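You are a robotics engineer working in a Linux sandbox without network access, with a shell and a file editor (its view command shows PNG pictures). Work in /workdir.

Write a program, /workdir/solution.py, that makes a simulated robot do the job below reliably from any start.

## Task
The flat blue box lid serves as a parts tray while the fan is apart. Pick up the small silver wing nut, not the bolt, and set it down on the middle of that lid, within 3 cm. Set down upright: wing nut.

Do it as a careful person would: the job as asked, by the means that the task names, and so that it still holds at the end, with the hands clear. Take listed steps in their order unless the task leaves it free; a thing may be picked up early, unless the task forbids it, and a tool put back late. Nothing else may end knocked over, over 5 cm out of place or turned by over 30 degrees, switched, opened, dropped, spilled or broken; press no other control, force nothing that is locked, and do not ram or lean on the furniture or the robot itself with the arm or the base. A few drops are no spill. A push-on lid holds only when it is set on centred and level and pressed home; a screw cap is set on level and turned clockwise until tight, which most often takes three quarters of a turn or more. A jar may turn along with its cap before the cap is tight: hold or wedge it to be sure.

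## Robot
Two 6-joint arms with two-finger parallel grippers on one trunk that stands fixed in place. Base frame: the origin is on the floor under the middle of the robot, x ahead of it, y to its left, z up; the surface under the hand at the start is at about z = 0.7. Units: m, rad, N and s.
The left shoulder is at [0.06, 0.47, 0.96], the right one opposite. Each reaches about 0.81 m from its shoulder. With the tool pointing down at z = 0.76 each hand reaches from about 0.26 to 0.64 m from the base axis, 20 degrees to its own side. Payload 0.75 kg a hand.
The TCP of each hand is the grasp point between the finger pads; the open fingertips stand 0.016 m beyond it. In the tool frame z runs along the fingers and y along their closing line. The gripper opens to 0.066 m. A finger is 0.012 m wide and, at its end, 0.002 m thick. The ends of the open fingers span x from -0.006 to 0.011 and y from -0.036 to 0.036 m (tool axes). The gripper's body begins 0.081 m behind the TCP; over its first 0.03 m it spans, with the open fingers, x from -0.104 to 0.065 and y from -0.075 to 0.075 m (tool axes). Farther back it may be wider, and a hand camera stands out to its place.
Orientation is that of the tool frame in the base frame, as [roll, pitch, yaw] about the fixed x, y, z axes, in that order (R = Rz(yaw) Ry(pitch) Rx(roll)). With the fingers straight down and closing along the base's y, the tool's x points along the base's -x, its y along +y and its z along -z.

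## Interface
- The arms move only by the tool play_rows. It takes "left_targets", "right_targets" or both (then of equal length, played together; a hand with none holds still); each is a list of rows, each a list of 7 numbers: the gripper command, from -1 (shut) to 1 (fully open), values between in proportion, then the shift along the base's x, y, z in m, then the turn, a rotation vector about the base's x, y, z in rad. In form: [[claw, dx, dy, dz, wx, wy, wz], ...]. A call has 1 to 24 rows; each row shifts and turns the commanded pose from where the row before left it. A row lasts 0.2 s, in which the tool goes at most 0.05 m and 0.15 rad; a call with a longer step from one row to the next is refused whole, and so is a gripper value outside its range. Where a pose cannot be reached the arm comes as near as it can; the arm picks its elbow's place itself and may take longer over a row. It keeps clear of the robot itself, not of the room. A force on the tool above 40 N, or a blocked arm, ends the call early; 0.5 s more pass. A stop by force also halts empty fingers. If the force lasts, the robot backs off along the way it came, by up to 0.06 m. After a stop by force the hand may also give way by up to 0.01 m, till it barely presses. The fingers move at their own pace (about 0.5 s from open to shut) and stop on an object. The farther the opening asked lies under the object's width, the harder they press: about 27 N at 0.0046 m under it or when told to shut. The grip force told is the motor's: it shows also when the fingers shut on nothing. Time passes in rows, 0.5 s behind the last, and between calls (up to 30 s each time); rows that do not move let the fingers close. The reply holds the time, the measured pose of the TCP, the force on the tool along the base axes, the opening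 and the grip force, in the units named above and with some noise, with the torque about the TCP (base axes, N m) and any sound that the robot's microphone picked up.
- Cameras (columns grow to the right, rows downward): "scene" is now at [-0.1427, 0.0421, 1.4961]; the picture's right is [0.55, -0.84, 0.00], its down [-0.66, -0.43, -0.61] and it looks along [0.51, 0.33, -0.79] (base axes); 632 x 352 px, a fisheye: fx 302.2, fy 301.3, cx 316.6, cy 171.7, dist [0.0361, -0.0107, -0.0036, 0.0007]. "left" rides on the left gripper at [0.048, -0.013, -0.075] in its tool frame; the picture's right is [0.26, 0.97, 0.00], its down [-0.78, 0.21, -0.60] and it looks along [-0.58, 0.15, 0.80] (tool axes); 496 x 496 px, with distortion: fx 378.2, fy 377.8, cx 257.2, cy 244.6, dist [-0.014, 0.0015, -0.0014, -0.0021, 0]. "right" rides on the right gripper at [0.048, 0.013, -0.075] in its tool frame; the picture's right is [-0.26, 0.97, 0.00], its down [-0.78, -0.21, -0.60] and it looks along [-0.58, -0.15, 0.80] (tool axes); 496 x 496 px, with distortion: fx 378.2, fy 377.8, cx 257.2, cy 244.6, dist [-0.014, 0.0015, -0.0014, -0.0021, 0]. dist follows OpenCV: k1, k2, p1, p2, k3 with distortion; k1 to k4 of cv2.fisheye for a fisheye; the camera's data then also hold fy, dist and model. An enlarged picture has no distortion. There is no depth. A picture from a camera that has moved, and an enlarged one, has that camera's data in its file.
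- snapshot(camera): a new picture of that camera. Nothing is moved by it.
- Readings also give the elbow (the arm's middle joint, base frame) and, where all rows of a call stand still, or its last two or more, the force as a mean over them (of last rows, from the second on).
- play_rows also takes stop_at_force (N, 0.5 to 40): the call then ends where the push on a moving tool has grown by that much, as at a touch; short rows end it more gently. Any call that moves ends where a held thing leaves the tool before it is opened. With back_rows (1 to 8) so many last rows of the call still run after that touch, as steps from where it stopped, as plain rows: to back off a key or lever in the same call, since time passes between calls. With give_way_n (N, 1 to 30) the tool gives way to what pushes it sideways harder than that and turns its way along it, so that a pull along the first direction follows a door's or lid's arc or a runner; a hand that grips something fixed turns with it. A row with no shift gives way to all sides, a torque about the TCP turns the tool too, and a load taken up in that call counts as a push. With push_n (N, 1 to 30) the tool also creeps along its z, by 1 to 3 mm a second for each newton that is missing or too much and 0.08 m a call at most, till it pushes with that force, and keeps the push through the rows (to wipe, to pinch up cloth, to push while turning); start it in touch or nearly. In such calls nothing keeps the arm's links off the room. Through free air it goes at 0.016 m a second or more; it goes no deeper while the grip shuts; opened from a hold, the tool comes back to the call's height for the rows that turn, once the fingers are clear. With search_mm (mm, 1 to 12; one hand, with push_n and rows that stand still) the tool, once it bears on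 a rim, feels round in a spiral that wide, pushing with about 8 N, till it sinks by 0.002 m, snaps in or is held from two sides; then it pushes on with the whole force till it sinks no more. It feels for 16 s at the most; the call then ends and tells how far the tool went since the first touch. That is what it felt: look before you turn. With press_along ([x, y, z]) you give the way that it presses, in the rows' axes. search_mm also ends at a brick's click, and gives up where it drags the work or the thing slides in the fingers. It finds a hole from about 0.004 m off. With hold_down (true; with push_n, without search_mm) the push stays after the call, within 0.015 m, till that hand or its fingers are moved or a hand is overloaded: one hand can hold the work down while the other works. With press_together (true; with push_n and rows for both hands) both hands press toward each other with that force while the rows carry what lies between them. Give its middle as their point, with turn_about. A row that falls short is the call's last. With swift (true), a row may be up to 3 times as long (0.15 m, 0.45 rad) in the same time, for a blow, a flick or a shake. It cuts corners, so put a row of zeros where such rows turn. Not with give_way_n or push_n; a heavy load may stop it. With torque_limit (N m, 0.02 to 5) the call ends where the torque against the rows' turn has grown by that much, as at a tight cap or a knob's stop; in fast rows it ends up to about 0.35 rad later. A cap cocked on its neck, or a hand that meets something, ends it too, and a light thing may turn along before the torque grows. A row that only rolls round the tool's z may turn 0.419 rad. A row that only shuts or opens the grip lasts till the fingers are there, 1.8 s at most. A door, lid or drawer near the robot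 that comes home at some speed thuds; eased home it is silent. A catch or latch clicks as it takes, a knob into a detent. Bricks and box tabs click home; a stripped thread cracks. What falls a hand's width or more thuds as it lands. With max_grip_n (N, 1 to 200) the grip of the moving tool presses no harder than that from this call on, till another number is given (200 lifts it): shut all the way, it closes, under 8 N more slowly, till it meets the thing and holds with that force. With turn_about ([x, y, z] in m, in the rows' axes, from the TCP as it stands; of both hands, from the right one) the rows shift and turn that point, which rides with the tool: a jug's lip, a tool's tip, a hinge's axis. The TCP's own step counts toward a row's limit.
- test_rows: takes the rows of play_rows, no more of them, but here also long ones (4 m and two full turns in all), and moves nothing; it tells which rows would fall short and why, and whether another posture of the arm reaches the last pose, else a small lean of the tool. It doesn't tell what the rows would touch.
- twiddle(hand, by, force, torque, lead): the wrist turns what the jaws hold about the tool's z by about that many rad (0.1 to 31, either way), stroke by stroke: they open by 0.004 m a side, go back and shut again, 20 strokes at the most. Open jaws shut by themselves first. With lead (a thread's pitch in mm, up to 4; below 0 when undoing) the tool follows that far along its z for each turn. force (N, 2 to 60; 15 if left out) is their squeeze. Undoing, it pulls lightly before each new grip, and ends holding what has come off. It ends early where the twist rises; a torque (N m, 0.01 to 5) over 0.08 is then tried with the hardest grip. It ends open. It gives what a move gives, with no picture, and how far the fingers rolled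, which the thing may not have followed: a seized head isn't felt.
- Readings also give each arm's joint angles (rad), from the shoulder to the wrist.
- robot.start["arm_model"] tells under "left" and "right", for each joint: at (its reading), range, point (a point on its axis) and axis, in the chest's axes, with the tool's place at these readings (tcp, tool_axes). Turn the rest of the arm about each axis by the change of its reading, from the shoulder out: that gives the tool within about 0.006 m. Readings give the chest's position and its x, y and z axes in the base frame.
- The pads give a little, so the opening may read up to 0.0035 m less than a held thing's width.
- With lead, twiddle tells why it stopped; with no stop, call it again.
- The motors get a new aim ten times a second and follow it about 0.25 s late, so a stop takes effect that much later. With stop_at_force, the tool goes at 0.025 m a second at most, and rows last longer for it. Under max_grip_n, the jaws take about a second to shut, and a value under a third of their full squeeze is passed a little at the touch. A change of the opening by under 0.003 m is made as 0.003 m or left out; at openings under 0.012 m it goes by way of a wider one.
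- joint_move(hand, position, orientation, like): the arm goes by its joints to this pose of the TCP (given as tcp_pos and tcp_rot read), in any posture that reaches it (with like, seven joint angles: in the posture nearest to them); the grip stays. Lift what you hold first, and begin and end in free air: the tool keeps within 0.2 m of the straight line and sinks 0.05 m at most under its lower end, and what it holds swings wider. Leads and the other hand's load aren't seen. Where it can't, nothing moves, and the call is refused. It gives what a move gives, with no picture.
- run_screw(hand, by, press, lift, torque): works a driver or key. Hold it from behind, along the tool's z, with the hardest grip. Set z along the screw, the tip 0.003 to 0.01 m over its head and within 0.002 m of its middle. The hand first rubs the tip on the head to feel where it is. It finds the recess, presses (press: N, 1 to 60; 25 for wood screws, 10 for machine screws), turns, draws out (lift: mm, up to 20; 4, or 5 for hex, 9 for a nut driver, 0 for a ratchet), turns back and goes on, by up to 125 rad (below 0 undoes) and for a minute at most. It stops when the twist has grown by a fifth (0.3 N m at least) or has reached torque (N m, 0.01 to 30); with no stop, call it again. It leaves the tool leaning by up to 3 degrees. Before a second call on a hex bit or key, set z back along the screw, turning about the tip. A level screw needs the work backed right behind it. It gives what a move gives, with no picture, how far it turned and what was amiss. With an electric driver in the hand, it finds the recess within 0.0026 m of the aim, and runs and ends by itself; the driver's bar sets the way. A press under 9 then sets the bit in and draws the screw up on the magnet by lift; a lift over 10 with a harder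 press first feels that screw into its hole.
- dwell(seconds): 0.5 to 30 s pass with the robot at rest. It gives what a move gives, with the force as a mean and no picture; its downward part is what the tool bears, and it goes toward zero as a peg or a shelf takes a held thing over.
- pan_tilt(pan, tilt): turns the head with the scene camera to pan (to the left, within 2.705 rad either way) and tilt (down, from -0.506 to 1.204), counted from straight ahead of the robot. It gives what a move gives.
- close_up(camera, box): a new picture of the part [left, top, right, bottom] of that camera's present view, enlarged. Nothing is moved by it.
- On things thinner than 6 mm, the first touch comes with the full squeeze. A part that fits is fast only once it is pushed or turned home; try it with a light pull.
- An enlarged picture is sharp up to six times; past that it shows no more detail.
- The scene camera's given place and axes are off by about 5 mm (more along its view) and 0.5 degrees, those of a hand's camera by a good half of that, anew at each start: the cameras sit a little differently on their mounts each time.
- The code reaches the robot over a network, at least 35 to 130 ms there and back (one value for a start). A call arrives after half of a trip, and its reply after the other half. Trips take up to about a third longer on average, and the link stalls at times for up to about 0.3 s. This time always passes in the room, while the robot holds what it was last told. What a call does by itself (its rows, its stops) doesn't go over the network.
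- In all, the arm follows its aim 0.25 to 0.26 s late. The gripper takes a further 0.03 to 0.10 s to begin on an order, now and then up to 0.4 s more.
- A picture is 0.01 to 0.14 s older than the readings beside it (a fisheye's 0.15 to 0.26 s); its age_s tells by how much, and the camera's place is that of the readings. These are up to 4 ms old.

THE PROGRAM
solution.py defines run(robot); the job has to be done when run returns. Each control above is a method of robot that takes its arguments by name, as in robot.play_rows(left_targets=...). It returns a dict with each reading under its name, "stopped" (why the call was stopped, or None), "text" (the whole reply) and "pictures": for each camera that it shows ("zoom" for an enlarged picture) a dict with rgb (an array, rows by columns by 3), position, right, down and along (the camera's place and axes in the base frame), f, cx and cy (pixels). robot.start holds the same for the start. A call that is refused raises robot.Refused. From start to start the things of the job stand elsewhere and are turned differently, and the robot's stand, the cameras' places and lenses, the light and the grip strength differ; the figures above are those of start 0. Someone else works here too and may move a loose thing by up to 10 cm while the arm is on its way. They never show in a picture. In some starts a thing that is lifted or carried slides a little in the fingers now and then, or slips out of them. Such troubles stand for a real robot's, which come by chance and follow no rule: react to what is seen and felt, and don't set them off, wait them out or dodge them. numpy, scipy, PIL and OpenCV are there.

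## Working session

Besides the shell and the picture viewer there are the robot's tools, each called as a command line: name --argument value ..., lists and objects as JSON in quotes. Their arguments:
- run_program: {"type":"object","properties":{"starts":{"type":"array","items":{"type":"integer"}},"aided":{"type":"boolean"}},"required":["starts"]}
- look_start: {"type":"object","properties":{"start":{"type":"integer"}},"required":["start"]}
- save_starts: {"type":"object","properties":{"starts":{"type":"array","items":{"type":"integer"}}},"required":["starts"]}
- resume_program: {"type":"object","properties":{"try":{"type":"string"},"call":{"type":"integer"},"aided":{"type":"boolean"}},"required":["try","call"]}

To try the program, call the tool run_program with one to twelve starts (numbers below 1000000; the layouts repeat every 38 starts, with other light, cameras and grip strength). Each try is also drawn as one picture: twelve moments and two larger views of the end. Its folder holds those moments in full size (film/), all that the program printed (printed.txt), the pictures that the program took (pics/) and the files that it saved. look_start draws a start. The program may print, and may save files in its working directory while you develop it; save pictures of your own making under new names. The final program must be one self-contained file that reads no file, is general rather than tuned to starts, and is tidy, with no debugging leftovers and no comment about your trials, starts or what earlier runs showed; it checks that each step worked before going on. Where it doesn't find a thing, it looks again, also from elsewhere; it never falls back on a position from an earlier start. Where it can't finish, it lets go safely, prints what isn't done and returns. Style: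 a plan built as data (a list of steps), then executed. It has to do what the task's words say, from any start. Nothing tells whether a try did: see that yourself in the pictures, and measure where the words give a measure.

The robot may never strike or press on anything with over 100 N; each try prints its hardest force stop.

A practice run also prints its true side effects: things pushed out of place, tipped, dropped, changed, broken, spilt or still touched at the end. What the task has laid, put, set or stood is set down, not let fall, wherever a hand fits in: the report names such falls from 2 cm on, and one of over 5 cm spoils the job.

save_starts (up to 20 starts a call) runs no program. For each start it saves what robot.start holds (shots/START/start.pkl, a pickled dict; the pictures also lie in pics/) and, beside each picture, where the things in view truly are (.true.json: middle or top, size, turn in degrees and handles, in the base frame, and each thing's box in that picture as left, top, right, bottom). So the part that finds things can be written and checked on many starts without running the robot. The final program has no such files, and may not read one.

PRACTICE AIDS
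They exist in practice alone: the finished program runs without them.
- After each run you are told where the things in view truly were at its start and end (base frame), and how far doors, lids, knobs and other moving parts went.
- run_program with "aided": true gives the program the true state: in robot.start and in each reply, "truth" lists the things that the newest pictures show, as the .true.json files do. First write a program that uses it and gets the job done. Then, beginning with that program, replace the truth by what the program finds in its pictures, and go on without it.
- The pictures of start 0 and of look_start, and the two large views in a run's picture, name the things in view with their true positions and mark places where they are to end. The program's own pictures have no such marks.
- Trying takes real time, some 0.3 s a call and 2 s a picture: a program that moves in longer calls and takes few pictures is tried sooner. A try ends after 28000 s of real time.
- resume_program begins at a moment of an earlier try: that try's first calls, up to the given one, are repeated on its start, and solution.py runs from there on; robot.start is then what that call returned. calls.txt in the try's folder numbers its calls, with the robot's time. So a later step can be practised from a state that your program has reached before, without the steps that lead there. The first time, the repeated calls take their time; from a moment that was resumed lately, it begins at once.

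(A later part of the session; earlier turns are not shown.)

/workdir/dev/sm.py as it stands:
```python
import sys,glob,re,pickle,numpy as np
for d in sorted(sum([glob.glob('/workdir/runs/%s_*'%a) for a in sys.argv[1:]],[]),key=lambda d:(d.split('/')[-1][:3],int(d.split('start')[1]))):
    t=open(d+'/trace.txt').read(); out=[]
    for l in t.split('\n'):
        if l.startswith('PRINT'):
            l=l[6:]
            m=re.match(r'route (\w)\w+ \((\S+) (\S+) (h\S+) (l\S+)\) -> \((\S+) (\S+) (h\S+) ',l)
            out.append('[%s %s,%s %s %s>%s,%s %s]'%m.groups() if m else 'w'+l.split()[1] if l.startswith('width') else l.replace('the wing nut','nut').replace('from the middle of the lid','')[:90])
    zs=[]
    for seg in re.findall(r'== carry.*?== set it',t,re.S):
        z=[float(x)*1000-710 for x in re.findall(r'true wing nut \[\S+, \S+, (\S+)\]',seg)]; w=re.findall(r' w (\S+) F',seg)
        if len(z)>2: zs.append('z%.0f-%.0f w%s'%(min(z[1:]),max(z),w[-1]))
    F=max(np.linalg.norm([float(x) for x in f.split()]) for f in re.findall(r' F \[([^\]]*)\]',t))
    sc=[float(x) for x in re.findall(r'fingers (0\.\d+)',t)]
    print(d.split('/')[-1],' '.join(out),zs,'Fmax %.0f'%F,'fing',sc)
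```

run_program --starts '[4,7,9,15,16,17,25,26,30,31,34,35]' --aided true

```text
start 4: the program ran to its end; ended at 31 s after 30 calls; force stops 0; side effects: wing nut was dragged, not carried; picture: runs/014_start4/film.png
truly, at the start (base frame, m): wing nut middle [0.306, -0.066, 0.71], turned -119.0 degrees; box lid middle [0.305, 0.276, 0.712], turned -176.0 degrees; bolt middle [0.4, -0.12, 0.709], turned -90.0 degrees; paint brush middle [0.51, -0.23, 0.708], turned 5.0 degrees; sponge middle [0.63, -0.065, 0.716]
truly, at the end (base frame, m): wing nut middle [0.304, -0.157, 0.71], turned -118.0 degrees; box lid middle [0.305, 0.276, 0.712], turned -176.0 degrees; fourth rim clip of the small front guard middle [0.597, -0.423, 0.779], turned to 70.0 degrees (shut 0.0, open 70.0); paint brush middle [0.51, -0.23, 0.708], turned 5.0 degrees; bolt middle [0.4, -0.12, 0.709], turned -90.0 degrees; black sling bag middle [0.481, -0.696, 0.722]
truly, parts that move: fourth rim clip of the small front guard turns from 0 (shut) to 70 (open) degrees: 70 at the start, 70 to 70 on the way, 70 at the end
Could not come down to the wings: the wing nut is not where it was.
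Could not choose a hand and a route: no hand can bring the wing nut to the lid.
Could not choose a hand and a route: no hand can bring the wing nut to the lid.
Could not choose a hand and a route: no hand can bring the wing nut to the lid.
Could not choose a hand and a route: no hand can bring the wing nut to the lid.
Could not choose a hand and a route: no hand can bring the wing nut to the lid.
Not done: the wing nut does not stand on the middle of the lid.

start 7: the program ran to its end; ended at 54 s after 52 calls; force stops 0; side effects: none; picture: runs/014_start7/film.png
truly, at the start (base frame, m): box lid middle [0.353, 0.161, 0.712], turned 167.0 degrees; bolt middle [0.45, -0.12, 0.709], turned -90.0 degrees; paint brush middle [0.56, -0.23, 0.708], turned 5.0 degrees; sponge middle [0.68, -0.065, 0.716]; washing up bowl middle [0.79, 0.19, 0.775], turned -90.0 degrees
truly, at the end (base frame, m): wing nut middle [0.346, 0.164, 0.729], turned -107.0 degrees; box lid middle [0.351, 0.162, 0.712], turned 167.0 degrees; fourth rim clip of the small front guard middle [0.647, -0.423, 0.779], turned to 70.0 degrees (shut 0.0, open 70.0); paint brush middle [0.56, -0.23, 0.708], turned 5.0 degrees; bolt middle [0.45, -0.12, 0.709], turned -90.0 degrees; black sling bag middle [0.531, -0.696, 0.722]
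truly, parts that move: fourth rim clip of the small front guard turns from 0 (shut) to 70 (open) degrees: 70 at the start, 70 to 70 on the way, 70 at the end
Done: the wing nut stands 6 mm from the middle of the lid.

start 9: the program ran to its end; ended at 101 s after 94 calls; force stops 0; side effects: none; picture: runs/014_start9/film.png
truly, at the start (base frame, m): wing nut middle [0.342, -0.12, 0.71], turned 27.0 degrees; box lid middle [0.489, 0.213, 0.712], turned -6.0 degrees; bolt middle [0.55, -0.17, 0.709], turned -90.0 degrees
truly, at the end (base frame, m): wing nut middle [0.484, 0.213, 0.729], turned 62.0 degrees; box lid middle [0.489, 0.213, 0.712], turned -6.0 degrees; bolt middle [0.55, -0.17, 0.709], turned -90.0 degrees; paint brush middle [0.66, -0.28, 0.708], turned 5.0 degrees; fourth rim clip of the small front guard middle [0.747, -0.473, 0.779], turned to 70.0 degrees (shut 0.0, open 70.0)
truly, parts that move: fourth rim clip of the small front guard turns from 0 (shut) to 70 (open) degrees: 70 at the start, 70 to 70 on the way, 70 at the end
Done: the wing nut stands 2 mm from the middle of the lid.

start 15: the program ran to its end; ended at 94 s after 88 calls; force stops 0; side effects: none; picture: runs/014_start15/film.png
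truly, at the start (base frame, m): wing nut middle [0.318, -0.166, 0.71], turned 137.0 degrees; box lid middle [0.455, 0.125, 0.712], turned -162.0 degrees; bolt middle [0.55, -0.17, 0.709], turned -90.0 degrees; paint brush middle [0.66, -0.28, 0.708], turned 5.0 degrees
truly, at the end (base frame, m): wing nut middle [0.451, 0.128, 0.729], turned 93.0 degrees; box lid middle [0.455, 0.125, 0.712], turned -162.0 degrees; bolt middle [0.55, -0.17, 0.709], turned -90.0 degrees; paint brush middle [0.66, -0.28, 0.708], turned 5.0 degrees
truly, parts that move: fourth rim clip of the small front guard turns from 0 (shut) to 70 (open) degrees: 70 at the start, 70 to 70 on the way, 70 at the end
Done: the wing nut stands 3 mm from the middle of the lid.

start 16: the program ran to its end; ended at 119 s after 108 calls; force stops 0; side effects: none; picture: runs/014_start16/film.png
truly, at the start (base frame, m): wing nut middle [0.356, -0.173, 0.71], turned -163.0 degrees; box lid middle [0.407, 0.108, 0.712], turned -140.0 degrees; bolt middle [0.5, -0.22, 0.709], turned -90.0 degrees; paint brush middle [0.61, -0.33, 0.708], turned 5.0 degrees; sponge middle [0.73, -0.165, 0.716]
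truly, at the end (base frame, m): wing nut middle [0.402, 0.106, 0.729], turned 165.0 degrees; box lid middle [0.409, 0.11, 0.712], turned -140.0 degrees; bolt middle [0.5, -0.22, 0.709], turned -90.0 degrees; paint brush middle [0.61, -0.33, 0.708], turned 5.0 degrees; fourth rim clip of the small front guard middle [0.697, -0.523, 0.779], turned to 70.0 degrees (shut 0.0, open 70.0)
truly, parts that move: fourth rim clip of the small front guard turns from 0 (shut) to 70 (open) degrees: 70 at the start, 70 to 70 on the way, 70 at the end
Could not come down to the wings: the wing nut is not where it was.
Done: the wing nut stands 2 mm from the middle of the lid.

start 17: the program ran to its end; ended at 113 s after 99 calls; force stops 0; side effects: none; picture: runs/014_start17/film.png
truly, at the start (base frame, m): wing nut middle [0.335, -0.168, 0.71], turned -156.0 degrees; box lid middle [0.361, 0.149, 0.712], turned 66.0 degrees; bolt middle [0.45, -0.17, 0.709], turned -90.0 degrees; paint brush middle [0.56, -0.28, 0.708], turned 5.0 degrees; sponge middle [0.68, -0.115, 0.716]; washing up bowl middle [0.79, 0.14, 0.775], turned -90.0 degrees
truly, at the end (base frame, m): wing nut middle [0.357, 0.15, 0.729], turned -150.0 degrees; box lid middle [0.362, 0.149, 0.712], turned 66.0 degrees; paint brush middle [0.56, -0.28, 0.708], turned 5.0 degrees; bolt middle [0.45, -0.17, 0.709], turned -90.0 degrees; fourth rim clip of the small front guard middle [0.647, -0.473, 0.779], turned to 70.0 degrees (shut 0.0, open 70.0)
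truly, parts that move: fourth rim clip of the small front guard turns from 0 (shut) to 70 (open) degrees: 70 at the start, 70 to 70 on the way, 70 at the end
Could not hover over the wing nut: the wing nut is not where it was.
Done: the wing nut stands 5 mm from the middle of the lid.

start 25: the program ran to its end; ended at 103 s after 105 calls; force stops 0; side effects: none; picture: runs/014_start25/film.png
truly, at the start (base frame, m): box lid middle [0.433, 0.089, 0.712], turned 97.0 degrees; bolt middle [0.5, -0.17, 0.709], turned -90.0 degrees; paint brush middle [0.61, -0.28, 0.708], turned 5.0 degrees; fourth rim clip of the small front guard middle [0.697, -0.473, 0.779], turned to 70.0 degrees (shut 0.0, open 70.0); sponge middle [0.73, -0.115, 0.716]
truly, at the end (base frame, m): wing nut middle [0.43, 0.087, 0.729], turned 96.0 degrees; box lid middle [0.435, 0.088, 0.712], turned 96.0 degrees; bolt middle [0.5, -0.17, 0.709], turned -90.0 degrees; paint brush middle [0.61, -0.28, 0.708], turned 5.0 degrees; fourth rim clip of the small front guard middle [0.697, -0.473, 0.779], turned to 70.0 degrees (shut 0.0, open 70.0)
truly, parts that move: fourth rim clip of the small front guard turns from 0 (shut) to 70 (open) degrees: 70 at the start, 70 to 70 on the way, 70 at the end
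Done: the wing nut stands 2 mm from the middle of the lid.

start 26: the program ran to its end; ended at 110 s after 113 calls; force stops 0; side effects: none; picture: runs/014_start26/film.png
truly, at the start (base frame, m): box lid middle [0.463, 0.052, 0.712], turned -7.0 degrees; bolt middle [0.55, -0.17, 0.709], turned -90.0 degrees; paint brush middle [0.66, -0.28, 0.708], turned 5.0 degrees; fourth rim clip of the small front guard middle [0.747, -0.473, 0.779], turned to 70.0 degrees (shut 0.0, open 70.0)
truly, at the end (base frame, m): wing nut middle [0.461, 0.055, 0.729], turned 105.0 degrees; box lid middle [0.473, 0.05, 0.712], turned -6.0 degrees; bolt middle [0.55, -0.17, 0.709], turned -90.0 degrees; paint brush middle [0.66, -0.28, 0.708], turned 5.0 degrees; fourth rim clip of the small front guard middle [0.747, -0.473, 0.779], turned to 70.0 degrees (shut 0.0, open 70.0)
truly, parts that move: fourth rim clip of the small front guard turns from 0 (shut) to 70 (open) degrees: 70 at the start, 70 to 70 on the way, 70 at the end
Done: the wing nut stands 7 mm from the middle of the lid.

start 30: the program ran to its end; ended at 123 s after 124 calls; force stops 0; side effects: none; picture: runs/014_start30/film.png
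truly, at the start (base frame, m): box lid middle [0.454, 0.122, 0.712], turned -87.0 degrees; bolt middle [0.45, -0.17, 0.709], turned -90.0 degrees; paint brush middle [0.56, -0.28, 0.708], turned 5.0 degrees; washing up bowl middle [0.79, 0.14, 0.775], turned -90.0 degrees; sponge middle [0.68, -0.115, 0.716]
truly, at the end (base frame, m): wing nut middle [0.449, 0.118, 0.729], turned -91.0 degrees; box lid middle [0.45, 0.123, 0.712], turned -88.0 degrees; paint brush middle [0.56, -0.28, 0.708], turned 5.0 degrees; bolt middle [0.45, -0.17, 0.709], turned -90.0 degrees; fourth rim clip of the small front guard middle [0.647, -0.473, 0.779], turned to 70.0 degrees (shut 0.0, open 70.0)
truly, parts that move: fourth rim clip of the small front guard turns from 0 (shut) to 70 (open) degrees: 70 at the start, 70 to 70 on the way, 70 at the end
Done: the wing nut stands 11 mm from the middle of the lid.

start 31: the program crashed; ended at 30 s after 33 calls; force stops 1, the hardest at 52 N; side effects: none; picture: runs/014_start31/film.png
truly, at the start (base frame, m): box lid middle [0.346, 0.118, 0.712], turned 127.0 degrees; bolt middle [0.45, -0.17, 0.709], turned -90.0 degrees; paint brush middle [0.56, -0.28, 0.708], turned 5.0 degrees; fourth rim clip of the small front guard middle [0.647, -0.473, 0.779], turned to 70.0 degrees (shut 0.0, open 70.0); sponge middle [0.68, -0.115, 0.716]; washing up bowl middle [0.79, 0.14, 0.775], turned -90.0 degrees
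truly, at the end (base frame, m): wing nut middle [0.276, -0.161, 0.71], turned -153.0 degrees; box lid middle [0.346, 0.118, 0.712], turned 127.0 degrees; bolt middle [0.45, -0.17, 0.709], turned -90.0 degrees; paint brush middle [0.56, -0.28, 0.708], turned 5.0 degrees; sponge middle [0.68, -0.115, 0.716]
truly, parts that move: fourth rim clip of the small front guard turns from 0 (shut) to 70 (open) degrees: 70 at the start, 70 to 70 on the way, 70 at the end
Could not grip the hub: the right arm was stopped: stopped in row 1 (right hand): the force on the tool passed its limit at 52 N (the readings are from after the stop); the commanded pose is now the measured one.
Traceback (most recent call last):
  File "solution.py", line 792, in execute
    step.action(job, **step.arguments)
    ~~~~~~~~~~~^^^^^^^^^^^^^^^^^^^^^^^
  File "solution.py", line 856, in f
    try: s.action(job, **k)
         ~~~~~~~~^^^^^^^^^^
  File "solution.py", line 719, in grip
    arm.open_to(0)
    ~~~~~~~~~~~^^^
  File "solution.py", line 517, in open_to
    self.play([[self.claw, 0, 0, 0, 0, 0, 0]])
    ~~~~~~~~~^^^^^^^^^^^^^^^^^^^^^^^^^^^^^^^^^
  File "solution.py", line 459, in play
    raise Setback(f"the {self.name} arm was stopped: {self.reply['stopped'] or 'out of reach'}")
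<run_path>.Setback: the right arm was stopped: stopped in row 1 (right hand): the force on the tool passed its limit at 52 N (the readings are from after the stop); the commanded pose is now the measured one

During handling of the above exception, another exception occurred:

Traceback (most recent call last):
  File "solution.py", line 865, in run
    try: _run(_Robot(robot))
         ~~~~^^^^^^^^^^^^^^^
  File "solution.py", line 808, in run
    execute(job, TRANSFER)
    ~~~~~~~^^^^^^^^^^^^^^^
  File "solution.py", line 863, in execute
    return _ex(job, [wrapped(s) for s in steps])
  File "solution.py", line 795, in execute
    job.let_go()
    ~~~~~~~~~~^^
  File "solution.py", line 762, in let_go
    action()
    ~~~~~~^^
  File "solution.py", line 748, in set_down
    arm.lower_to_touch(self.floor(arm.in_base(TIP)) + self.grip_height - 20 * MM)
                                                      ^^^^^^^^^^^^^^^^
AttributeError: 'Job' object has no attribute 'grip_height'

start 34: the program ran to its end; ended at 107 s after 110 calls; force stops 0; side effects: none; picture: runs/014_start34/film.png
truly, at the start (base frame, m): box lid middle [0.371, 0.152, 0.712], turned 4.0 degrees; bolt middle [0.45, -0.22, 0.709], turned -90.0 degrees; paint brush middle [0.56, -0.33, 0.708], turned 5.0 degrees; sponge middle [0.68, -0.165, 0.716]; fourth rim clip of the small front guard middle [0.647, -0.523, 0.779], turned to 70.0 degrees (shut 0.0, open 70.0); washing up bowl middle [0.79, 0.09, 0.775], turned -90.0 degrees
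truly, at the end (base frame, m): wing nut middle [0.363, 0.154, 0.729], turned 89.0 degrees; box lid middle [0.371, 0.152, 0.712], turned 4.0 degrees; bolt middle [0.45, -0.22, 0.709], turned -90.0 degrees; paint brush middle [0.56, -0.33, 0.708], turned 5.0 degrees; fourth rim clip of the small front guard middle [0.647, -0.523, 0.779], turned to 70.0 degrees (shut 0.0, open 70.0)
truly, parts that move: fourth rim clip of the small front guard turns from 0 (shut) to 70 (open) degrees: 70 at the start, 70 to 70 on the way, 70 at the end
Done: the wing nut stands 5 mm from the middle of the lid.

start 35: the program ran to its end; ended at 52 s after 46 calls; force stops 0; side effects: none; picture: runs/014_start35/film.png
truly, at the start (base frame, m): box lid middle [0.44, 0.157, 0.712], turned -77.0 degrees; bolt middle [0.55, -0.17, 0.709], turned -90.0 degrees; paint brush middle [0.66, -0.28, 0.708], turned 5.0 degrees
truly, at the end (base frame, m): wing nut middle [0.423, 0.157, 0.729], turned 90.0 degrees; box lid middle [0.44, 0.157, 0.712], turned -77.0 degrees; bolt middle [0.55, -0.17, 0.709], turned -90.0 degrees; paint brush middle [0.66, -0.28, 0.708], turned 5.0 degrees; fourth rim clip of the small front guard middle [0.747, -0.473, 0.779], turned to 70.0 degrees (shut 0.0, open 70.0)
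truly, parts that move: fourth rim clip of the small front guard turns from 0 (shut) to 70 (open) degrees: 70 at the start, 70 to 70 on the way, 70 at the end
Done: the wing nut stands 5 mm from the middle of the lid.
```

```bash
cd /workdir; python3 dev/sm.py 014; echo; sed -n '/come down to the wings/,$p' runs/014_start31/trace.txt | cut -c1-160 | head -40; echo; grep -B1 "true box lid" runs/014_start26/trace.txt | cut -c1-120 | head -60; tail -12 runs/014_start35/trace.txt | cut -c1-150; grep "lid 0\|nut 0" runs/014_start35/trace.txt | cut -c1-140
```

```text
014_start4 [l 0.309,-0.071 h61 l-20>0.303,0.273 h60] Could not come down to the wings: nut is not where it was. Could not choose a hand and a route: no hand can bring nut to the lid. Could not choose a hand and a route: no hand can bring nut to the lid. Could not choose a hand and a route: no hand can bring nut to the lid. Could not choose a hand and a route: no hand can bring nut to the lid. Could not choose a hand and a route: no hand can bring nut to the lid. Not done: nut does not stand on the middle of the lid. calls 30 [] Fmax 27 fing [0.42]
014_start7 [l 0.343,-0.091 h-99 l30>0.355,0.162 h-105] w11.6 Done: nut stands 6 mm . calls 52 ['z38-42 w11.6'] Fmax 27 fing [0.4]
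014_start9 [r 0.348,-0.128 h26 l35>0.328,0.133 h60] w11.6 [l 0.327,0.136 h-117 l0>0.486,0.207 h-120] w11.6 Done: nut stands 2 mm . calls 94 ['z36-39 w11.6', 'z38-40 w11.6'] Fmax 24 fing [0.41, 0.44]
014_start15 [r 0.328,-0.152 h-42 l-5>0.347,0.008 h-90] w11.7 [l 0.348,0.004 h88 l-5>0.462,0.140 h90] w11.7 Done: nut stands 3 mm . calls 88 ['z36-40 w11.7', 'z37-38 w11.7'] Fmax 26 fing [0.42, 0.39]
014_start16 [r 0.355,-0.181 h16 l0>0.307,-0.020 h-15] Could not come down to the wings: nut is not where it was. [r 0.412,-0.237 h16 l0>0.307,-0.020 h-15] w11.5 [l 0.311,-0.014 h-188 l-5>0.404,0.106 h-195] w11.5 Done: nut stands 2 mm . calls 108 ['z35-40 w11.5', 'z40-41 w11.5'] Fmax 24 fing [0.4, 0.36]
014_start17 [r 0.341,-0.166 h24 l5>0.305,0.014 h30] Could not hover over nut: nut is not where it was. [r 0.272,-0.176 h32 l0>0.305,0.014 h30] w11.7 [l 0.304,0.018 h-149 l0>0.364,0.152 h-150] w11.7 Done: nut stands 5 mm . calls 99 ['z36-39 w11.7', 'z39-41 w11.7'] Fmax 24 fing [0.3, 0.43]
014_start25 [r 0.266,-0.157 h-79 l0>0.346,-0.010 h-90] w11.8 [l 0.353,-0.010 h94 l-10>0.426,0.089 h90] w11.8 Done: nut stands 2 mm . calls 105 ['z35-40 w11.8', 'z40-42 w11.8'] Fmax 27 fing [0.34, 0.4]
014_start26 [r 0.322,-0.160 h38 l0>0.293,0.005 h30] w11.7 [l 0.296,0.001 h27 l-10>0.450,0.046 h105] w11.7 Done: nut stands 7 mm . calls 113 ['z34-40 w11.4', 'z36-42 w11.7'] Fmax 27 fing [0.43, 0.4]
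014_start30 [r 0.242,-0.109 h-40 l-10>0.369,-0.001 h-90] w11.5 [l 0.381,-0.002 h89 l-10>0.453,0.124 h90] w11.5 Done: nut stands 11 mm . calls 124 ['z32-39 w11.5', 'z38-40 w11.5'] Fmax 24 fing [0.31, 0.4]
014_start31 [r 0.280,-0.167 h27 l5>0.316,0.007 h30] Could not grip the hub: the right arm was stopped: stopped in row 1 (right hand): the forc calls 33 [] Fmax 31 fing [0.35]
014_start34 [r 0.284,-0.207 h-35 l-15>0.308,0.058 h-90] w11.6 [l 0.307,0.060 h-88 l0>0.360,0.153 h-90] w11.6 Done: nut stands 5 mm . calls 110 ['z33-38 w11.6', 'z39-41 w11.6'] Fmax 22 fing [0.44, 0.34]
014_start35 [l 0.336,-0.121 h-50 l30>0.431,0.166 h-90] w11.7 Done: nut stands 5 mm . calls 46 ['z35-41 w11.4'] Fmax 30 fing [0.41]

== come down to the wings #15
      #16 r n6 tip [ 274.2 -158.1   27.4] w 30.0 F [-5.8 -9.7  6.2] t 15.7  
   #17 nut 0.58 [ 273.3 -154.5   -3.1] yaw 32 tilt 2.2 px/mm 6.0 cpu 0.3 ([0.272, -0.157, 0.71], -152.0, 0)
      #18 r n2 tip [ 272.3 -154.9   28.5] w 30.0 F [ 5.9  7.4 -8.4] t 17.1  
   #19 nut 0.61 [ 273.4 -154.3   -3.2] yaw 32 tilt 2.3 px/mm 6.0 cpu 0.3 ([0.272, -0.157, 0.71], -152.0, 0)
== come down to the hub #19
      #20 r n3 tip [ 273.1 -157.1    5.9] w 30.0 F [ -6.4 -10.2   5.7] t 18.6  
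      #21 r n2 tip [ 271.6 -153.1    9.7] w 30.0 F [ 0.7  0.7 -8.6] t 19.6  
      #22 r n2 tip [ 271.2 -157.3    7.5] w 30.0 F [2.8 5.2 4.9] t 20.5  
      #23 r n2 tip [ 272.4 -156.7    6.1] w 30.0 F [ -7.  -10.2   5.3] t 21.5  
      #24 r n2 tip [ 273.5 -153.5    9.7] w 30.0 F [-2.  -4.1 -8.4] t 22.4  
      #25 r n2 tip [ 271.9 -155.4    6.8] w 30.0 F [2.7 3.8 6.1] t 23.4  
   #26 nut 0.62 [ 271.8 -153.8   -2.4] yaw 32 tilt 2.3 px/mm 5.9 cpu 0.3 ([0.272, -0.157, 0.71], -152.0, 0)
== put the fingers round the hub #26
      #27 r n2 tip [ 270.5 -155.5   -1.3] w 30.0 F [ -6.3 -10.4   9.7] t 24.7  
      #28 r n2 tip [ 270.5 -155.3   -1.3] w 30.5 F [ -9.1 -17.2  11.6] t 25.7  
      #29 r n2 tip [ 270.8 -155.2   -1.4] w 30.8 F [-12.  -20.2  17.1] t 26.6  
      #30 r n2 tip [ 270.6 -155.1   -1.4] w 31.1 F [-11.8 -20.2  19.1] t 27.6  
      #31 r n2 tip [ 270.8 -155.1   -1.5] w 31.3 F [-10.3 -17.7  23.4] t 28.6  
   #32 nut 0.62 [ 271.8 -153.7   -2.1] yaw 32 tilt 2.4 px/mm 5.7 cpu 0.3 ([0.272, -0.157, 0.71], -152.0, 0)
== grip the hub #32
      #33 r n1 tip [ 275.7 -158.2   -1.5] w 19.7 F [ 0.6  1.9 -0.5] t 29.9 stopped in row 1 (right hand): the force on the tool passed its limit at 52 N (the re
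                     true wing nut [0.276, -0.161, 0.71] -153.0 0
!! Setback('the right arm was stopped: stopped in row 1 (right hand): the force on the tool passed its limit at 52 N (the readings are from after the stop); the
PRINT Could not grip the hub: the right arm was stopped: stopped in row 1 (right hand): the force on the tool passed its limit at 52 N (the readings are from af
PRINT calls 33

      #1 l n11 tip [363.6 416.4 266.3] w 66.0 F [16.2 -3.4  1.4] t 2.8  
                     true box lid [0.463, 0.052, 0.712] -7.0 0
--
                     true wing nut [0.304, 0.008, 0.729] 28.0 0
                     true box lid [0.464, 0.052, 0.712] -7.0 0
--
                     true wing nut [0.306, 0.012, 0.729] 29.0 4
                     true box lid [0.471, 0.048, 0.712] -6.0 0
--
                     true wing nut [0.31, 0.024, 0.732] 28.0 1
                     true box lid [0.473, 0.05, 0.712] -6.0 0
      #41 l n1 tip [420.7 156.5  25.2] w 11.4 F [-3.8  2.8  6.4] t 43.2  
== let go and withdraw #41
      #42 l n1 tip [420.7 156.6  25.2] w 30.4 F [-1.6  0.3  0.7] t 45.1  
      #43 l n6 tip [423.2 155.4  84.6] w 30.4 F [-0.9 -0.5 -9.9] t 46.9  
== clear the view #43
      #44 l n19 tip [366.4 412.8 267.5] w 30.4 F [  0.5  -0.5 -10. ] t 51.3  
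== find the lid #44
   #45 lid 0.59 [430.6 166.1  16.1] [0.44, 0.157, 0.712]
== find the wing nut #45
   #46 nut 0.52 [426.7 169.6  19.9] yaw 92 tilt 1.4 px/mm 1.8 cpu 1.4 ([0.423, 0.157, 0.729], 90.0, 0)
PRINT Done: the wing nut stands 5 mm from the middle of the lid.
PRINT calls 46
   #5 lid 0.59 [430.5 166.1  16.1] [0.44, 0.157, 0.712]
   #6 nut 0.54 [ 335.6 -121.2    0.3] yaw 130 tilt 0.9 px/mm 1.9 cpu 1.6 ([0.331, -0.128, 0.71], 129.0, 0)
   #14 nut 0.40 [ 331.3 -136.9    0.7] yaw 127 tilt 0.5 px/mm 3.5 cpu 0.4 ([0.331, -0.128, 0.71], 129.0, 0)
   #16 nut 0.53 [ 330.6 -135.7    1.4] yaw 128 tilt 1.0 px/mm 6.2 cpu 0.2 ([0.331, -0.128, 0.71], 129.0, 0)
   #18 nut 0.53 [ 330.2 -135.6    1.8] yaw 128 tilt 0.9 px/mm 6.0 cpu 0.4 ([0.331, -0.128, 0.71], 129.0, 0)
   #20 nut 0.51 [ 330.5 -135.6    1.8] yaw 128 tilt 0.5 px/mm 5.9 cpu 0.5 ([0.331, -0.128, 0.71], 129.0, 0)
   #45 lid 0.59 [430.6 166.1  16.1] [0.44, 0.157, 0.712]
   #46 nut 0.52 [426.7 169.6  19.9] yaw 92 tilt 1.4 px/mm 1.8 cpu 1.4 ([0.423, 0.157, 0.729], 90.0, 0)
```

```bash
cd /workdir; ls; cat build.sh; wc -l src/*; cat src/p1_vision.py
```

```text
build.sh
dev
pics
runs
shots
solution.py
src
start0
#!/bin/bash
cd /workdir/src
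if [ "$1" = final ]; then cat p1_vision.py p2_arm.py p3_job.py > ../solution.py; else cat p1_vision.py p2_arm.py p3_job.py trace.py "$@" > ../solution.py; fi
python3 -m py_compile ../solution.py && rm -rf ../__pycache__ && wc -l ../solution.py
  303 src/p1_vision.py
  221 src/p2_arm.py
  285 src/p3_job.py
   74 src/trace.py
  883 total
"""Carry the wing nut to the middle of the blue box lid and leave it standing there."""
from collections import namedtuple

import cv2
import numpy as np
from scipy.spatial import ConvexHull
from scipy.spatial.transform import Rotation

MM = 0.001
DEG = np.pi / 180
UP = np.array([0.0, 0.0, 1.0])

TABLE_Z = 0.70
LID_HALF = np.array([0.20, 0.145])
LID_CORNER = 0.05
LID_FLOOR = 19 * MM
TIP = np.array([3.7, 0, 16]) * MM  # the middle of the fingertips in the tool frame
FULL_OPENING = 66 * MM

Match = namedtuple("Match", "place turn score")


class Setback(Exception):
    """A step did not work out."""


# ---------------------------------------------------------------- geometry

def length(vector):
    return np.linalg.norm(vector, axis=-1)


def unit(vector):
    return vector / np.maximum(length(vector)[..., None], 1e-12)


def wrap(angle, period=2 * np.pi):
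    return (angle + period / 2) % period - period / 2


def bearing(vector):
    return np.arctan2(vector[..., 1], vector[..., 0])


def rotation(vector):
    return Rotation.from_rotvec(vector).as_matrix()


def ring(radius, z, count=32):
    angles = (np.arange(count) + 0.5) * 2 * np.pi / count
    return np.column_stack([radius * np.cos(angles), radius * np.sin(angles), np.full(count, z)])


class Shape:
    """Convex parts, and closed creases on them, whose visible edges can be drawn for any view."""

    def __init__(self, parts, creases=(), spacing=MM):
        self.parts, self.creases, self.spacing = parts, list(creases), spacing
        self.faces = [np.unique(ConvexHull(part).equations.round(7), axis=0) for part in parts]

    def edges(self, view, place, turn):
        """Points on the visible edges (base frame) and their normals in the picture."""
        loops = []
        for part in self.parts:
            pixels = view.project(part @ turn.T + place).astype(np.float32)
            loops.append(part[cv2.convexHull(pixels, returnPoints=False)[:, 0]])
        points, sides = [], []
        for loop in loops + self.creases:
            side = np.roll(loop, -1, axis=0) - loop
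            along = np.append(0, np.cumsum(length(side)))
            marks = np.arange(0, along[-1], self.spacing)
            index = np.searchsorted(along, marks, "right") - 1
            sides.append(unit(side[index]))
            points.append(loop[index] + sides[-1] * (marks - along[index])[:, None])
        points, sides = np.vstack(points), np.vstack(sides)
        sight = unit((view.eye - place) @ turn - points)
        seen = np.ones(len(points), bool)
        for faces in self.faces:
            gap = points @ faces[:, :3].T + faces[:, 3] + 0.15 * MM
            rate = sight @ faces[:, :3].T + 1e-9
            enter = np.where(rate < 0, -gap / rate, 0).max(axis=1)
            leave = np.where(rate > 0, -gap / rate, np.inf).min(axis=1)
            seen &= leave < enter
        points, sides = points[seen] @ turn.T + place, sides[seen] @ turn.T
        tangents = unit(view.project(points + 0.1 * MM * sides) - view.project(points))
        return points, tangents[:, ::-1] * [1, -1]


def nut_shape():
    """The origin is under the hub, x runs along the wings."""
    hub = np.vstack([ring(8.07, 0), ring(6.05, 8.3), ring(5.55, 8.8)]) * MM
    profile = np.vstack([[(5, 0.7), (15.86, 10.46), (5, 8.45)], ring(3.24, 0, 16)[:, :2] + (15.75, 16.3)])
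    wings = [np.array([(side * x, y, z) for x, z in profile for y in (-1.25, 1.25)]) * MM for side in (1, -1)]
    return Shape([hub] + wings, [ring(3.7, 8.8) * MM, ring(5.9, 8.7) * MM, ring(3.7, 0) * MM])


def fingers_shape():
    """The ends of the fully open fingers in the tool frame."""
    corners = np.array([(-1.3, 0, 16), (8.85, 0, 16), (-1.3, 2.6, 16), (8.26, 2.6, 16),
                        (-13.9, 3.36, -20), (18.7, 3.36, -20), (15.6, 18, -20), (-7, 18, -20)]) * MM
    return Shape([(corners + (0, FULL_OPENING / 2, 0)) * (1, side, 1) for side in (1, -1)], spacing=1.5 * MM)


def lid_shape():
    """The origin is on the table under the middle, x runs along the long side."""
    loops = [ring(LID_CORNER - inset, z) for inset, z in ((0, 12 * MM), (3 * MM, 22 * MM))]
    spread = np.append(LID_HALF - LID_CORNER, 0)
    return Shape([np.vstack([loop + np.sign(loop) * spread for loop in loops])], spacing=10 * MM)


NUT, FINGERS, LID = nut_shape(), fingers_shape(), lid_shape()


def outside_lid(local):
    """How far points, given in the lid's frame, lie outside its outline (below 0: inside)."""
    beyond = np.abs(local[..., :2]) - (LID_HALF - LID_CORNER)
    return length(np.maximum(beyond, 0)) + np.minimum(beyond.max(axis=-1), 0) - LID_CORNER


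# ---------------------------------------------------------------- seeing

class View:
    """A picture with its camera."""

    def __init__(self, picture):
        self.eye = np.array(picture["position"], float)
        self.axes = Rotation.from_matrix([picture[key] for key in ("right", "down", "along")]).as_matrix()
        self.f = picture["f"]
        self.centre = np.array([picture["cx"], picture["cy"]])
        rgb = np.asarray(picture["rgb"], np.float32)
        self.size = np.array(rgb.shape[1::-1])
        self.shade = np.log(cv2.GaussianBlur(rgb, (0, 0), 0.8) + 20)

    def project(self, points):
        local = (points - self.eye) @ self.axes.T
        return self.centre + self.f * local[..., :2] / np.maximum(local[..., 2:], 0.01)

    def on_plane(self, pixel, z):
        ray = np.append((pixel - self.centre) / self.f, 1.0) @ self.axes
        return self.eye + ray * (z - self.eye[2]) / min(ray[2], -0.05)

    def scale(self, point):
        """Pixels to a metre at that point."""
        return self.f / max((point - self.eye) @ self.axes[2], 0.01)

    def shows(self, pixels):
        return np.all((pixels >= 2) & (pixels <= self.size - 3), axis=-1)


def sample(image, pixels):
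    return cv2.remap(image, pixels.astype(np.float32), None, cv2.INTER_LINEAR, borderMode=cv2.BORDER_REPLICATE)


def edge_offsets(image, pixels, normals, reach, contrast, dark_inside):
    """For each point the way along its normal to the likeliest edge, and that edge's clearness (0 to 1)."""
    steps = np.arange(-np.ceil(reach) - 1, np.ceil(reach) + 1.1, 0.5)
    spots = pixels[:, None] + steps[None, :, None] * normals[:, None]
    tangents = normals[:, None, ::-1] * [1, -1]
    lines = [np.atleast_3d(sample(image, spots + k * tangents)) for k in (-1.5, 0, 1.5)]
    mean = sum(lines) / 3
    across = mean[:, 2:] - mean[:, :-2]
    along = (lines[2] - lines[0])[:, 1:-1] / 3
    steps = steps[1:-1]
    strength = np.maximum(across.mean(axis=2), 0) if dark_inside else np.sqrt((across ** 2).mean(axis=2))
    askew = np.sqrt((along ** 2).mean(axis=2))
    peak = (strength >= np.roll(strength, 1, axis=1)) & (strength > np.roll(strength, -1, axis=1))
    peak[:, [0, -1]] = False
    clear = peak * np.maximum(strength - 1.5 * askew, 0) / (strength + contrast)
    best = np.argmax(clear * np.exp(-(steps / reach) ** 2), axis=1).clip(1, len(steps) - 2)
    rows = np.arange(len(pixels))
    left, middle, right = (strength[rows, best + k] for k in (-1, 0, 1))
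    shift = 0.25 * (right - left) / np.maximum(2 * middle - left - right, 1e-9)
    return steps[best] + shift.clip(-0.5, 0.5), clear[rows, best]


def fit(view, image, shape, place, turn, doubt, reaches, contrast, dark_inside=False, pivot=np.zeros(3)):
    """Move a shape till its edges lie on the image's.

    doubt: how far off its place (m) and turn (rad) may be; reaches: how far each pass looks for edges (mm).
    """
    change, score = np.zeros(6), 0.0
    prior = np.diag(1 / np.square(doubt))
    for reach in reaches:
        points, normals = shape.edges(view, place, turn)
        if len(points) < 20:
            return Match(place, turn, 0.0)
        pixels = view.project(points)
        width = np.clip(reach * MM * view.scale(place), 1.5, 60)
        offsets, clear = edge_offsets(image, pixels, normals, width, contrast, dark_inside)
        clear *= view.shows(pixels)
        score = float(np.mean(clear * np.exp(-(offsets / width) ** 2)))
        middle = place + turn @ pivot
        motions = list(np.eye(3)) + [np.cross(axis, points - middle) for axis in np.eye(3)]
        slopes = np.column_stack([((view.project(points + 1e-5 * motion) - pixels) * normals).sum(axis=1) / 1e-5
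                                  for motion in motions])
        step = np.zeros(6)
        for _ in range(4):
            weight = clear / (1 + ((offsets - slopes @ step) / (0.4 * width)) ** 2) / width ** 2
            step = np.linalg.solve(slopes.T @ (slopes * weight[:, None]) + prior,
                                   slopes.T @ (weight * offsets) - prior @ change)
        change += step
        turn = rotation(step[3:]) @ turn
        place = middle + step[:3] - turn @ pivot
    return Match(place, turn, score)


def best_of(matches):
    return max(matches, key=lambda match: match.score, default=Match(np.zeros(3), np.eye(3), 0.0))


def match_fingers(view, tcp, turn):
    """The tool's pose as the hand's own camera sees it."""
    shifts = np.array([(x, y, z) for x in (-5, 0, 5) for y in (-3, 3) for z in (-3, 3)]) * MM
    return best_of(fit(view, view.shade, FINGERS, tcp + turn @ shift, turn, [0.005] * 3 + [0.003] * 3,
                       (5, 4, 3, 2, 1.5, 1, 0.6, 0.6), 0.15, dark_inside=True) for shift in shifts)


def match_lid(view):
    """The blue patch of the lid's size. Dark things, as the robot is, may hide a part of it."""
    tint = view.shade[..., 2] - view.shade[..., 0]
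    low, high = np.percentile(tint, [45, 94])
    blue = ((tint - low) / max(high - low, 0.3)).astype(np.float32)
    low, high = np.percentile(view.shade[..., 0], [25, 80])
    bright = np.clip((view.shade[..., 0] - low) / (high - low + 1e-6), 0, 1)
    evidence = np.where(blue > 0.6, 1, -bright).astype(np.float32)
    cell = 0.01
    grid = np.stack(np.meshgrid(np.arange(0, 0.9, cell), np.arange(-0.6, 0.7, cell), TABLE_Z + LID_FLOOR), axis=-1)
    pixels = view.project(grid[:, :, 0])
    evidence = sample(evidence, pixels) * view.shows(pixels)
    span = np.arange(-30, 31) * cell
    around = np.stack(np.meshgrid(span, span, 0), axis=-1)[:, :, 0]
    guesses = []
    for yaw in np.arange(0, 180, 4) * DEG:
        gap = outside_lid(around @ rotation(UP * yaw))
        kernel = np.where(gap < 0, 1.0, -1.0 * (gap < 0.025))
        _, score, _, (u, v) = cv2.minMaxLoc(cv2.filter2D(evidence, -1, kernel, borderType=cv2.BORDER_CONSTANT))
        guesses.append(Match(grid[v, u, 0] - UP * LID_FLOOR, rotation(UP * yaw), score))
    guess = best_of(guesses)
    return fit(view, -np.clip(blue, 0.4, 0.95), LID, guess.place, guess.turn, [0.03, 0.03, 0.005, 0.008, 0.008, 0.1],
               (25, 15, 10, 6, 4, 3), 0.07, dark_inside=True)


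def direction_maps(patch):
    """For twelve directions, where the patch has a clearer edge that way than its surroundings."""
    gx, gy = (cv2.Sobel(patch, cv2.CV_32F, *order, scale=1 / 8) for order in ((1, 0), (0, 1)))
    xx, xy, yy = ((a * b).mean(axis=2) for a, b in ((gx, gx), (gx, gy), (gy, gy)))
    strength = np.sqrt(xx + yy) + 1e-9
    maps = []
    for angle in np.arange(12) * np.pi / 12:
        c, s = np.cos(angle), np.sin(angle)
        share = (c * c * xx + 2 * c * s * xy + s * s * yy) / strength ** 2
        response = cv2.dilate((share ** 4 * strength / (strength + 0.03)).astype(np.float32), np.ones((2, 2)))
        maps.append(response - 0.8 * cv2.blur(response, (15, 15)))
    return maps


def nut_guesses(view, turns, floor):
    """For each part of the picture and each turn, where a resting nut's edges match best."""
    def hub_at(pixel):
        return view.on_plane(pixel, floor(view.on_plane(pixel, TABLE_Z + LID_FLOOR + 8 * MM)) + 8 * MM)

    count = np.ceil(view.size / (0.24 * view.f)).astype(int)
    cell, rim = view.size / count, 60
    for index in np.ndindex(*count):
        middle = (np.array(index) + 0.5) * cell
        spot = hub_at(middle)
        zoom = 2.2 / MM / view.scale(spot)
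        if not 0.1 < zoom < 2.5:
            continue
        span = np.ceil(cell * zoom).astype(int)
        grid = np.stack(np.meshgrid(*(np.arange(n + 2 * rim) - rim - n / 2 for n in span)), axis=-1)
        maps = direction_maps(sample(cv2.GaussianBlur(view.shade, (0, 0), 0.5 / zoom), middle + grid / zoom))
        for turn in turns:
            place = spot - UP * (8 * MM + (np.vstack(NUT.parts) @ turn[2]).min())
            points, normals = NUT.edges(view, place, turn)
            shifts = (np.round((view.project(points) - middle) * zoom).astype(int) + rim).clip(0, 2 * rim)
            total = np.zeros(span[::-1], np.float32)
            for (u, v), k in zip(shifts, np.round(bearing(normals) * 12 / np.pi).astype(int) % 12):
                total += maps[k][v:v + span[1], u:u + span[0]]
            _, score, _, corner = cv2.minMaxLoc(total)
            there = hub_at(middle + (np.array(corner) - span / 2 - 0.5) / zoom)
            yield Match(place + there - spot, turn, score / np.sqrt(len(points) + 1))


def fit_nut(view, guess):
    return fit(view, view.shade, NUT, guess.place, guess.turn, [0.008] * 3 + [0.06, 0.06, 0.2],
               (1.5, 1.2, 1, 0.8, 0.6, 0.5, 0.5), 0.012, pivot=10 * MM * UP)


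def match_nut(view, turns, floor, tries=6, last=None):
    """The best match of the wing nut, resting in one of these turns on the height that floor(point) gives."""
    kept = []
    for guess in sorted(nut_guesses(view, turns, floor), key=lambda match: -match.score):
        known = any(length(guess.place - other.place) < 4 * MM and guess.turn[:, 2] @ other.turn[:, 2] > 0.9
                    and abs(guess.turn[:, 0] @ other.turn[:, 0]) > 0.96 for other in kept)
        if not known:
            kept.append(guess)
        if len(kept) == tries:
            break
    best = best_of(fit_nut(view, guess) for guess in kept + [last] if guess)
    swung = [best._replace(turn=rotation(UP * yaw * DEG) @ best.turn) for yaw in (-20, -10, 0, 10, 20)]
    return best_of([best] + [fit_nut(view, guess) for guess in swung])
```

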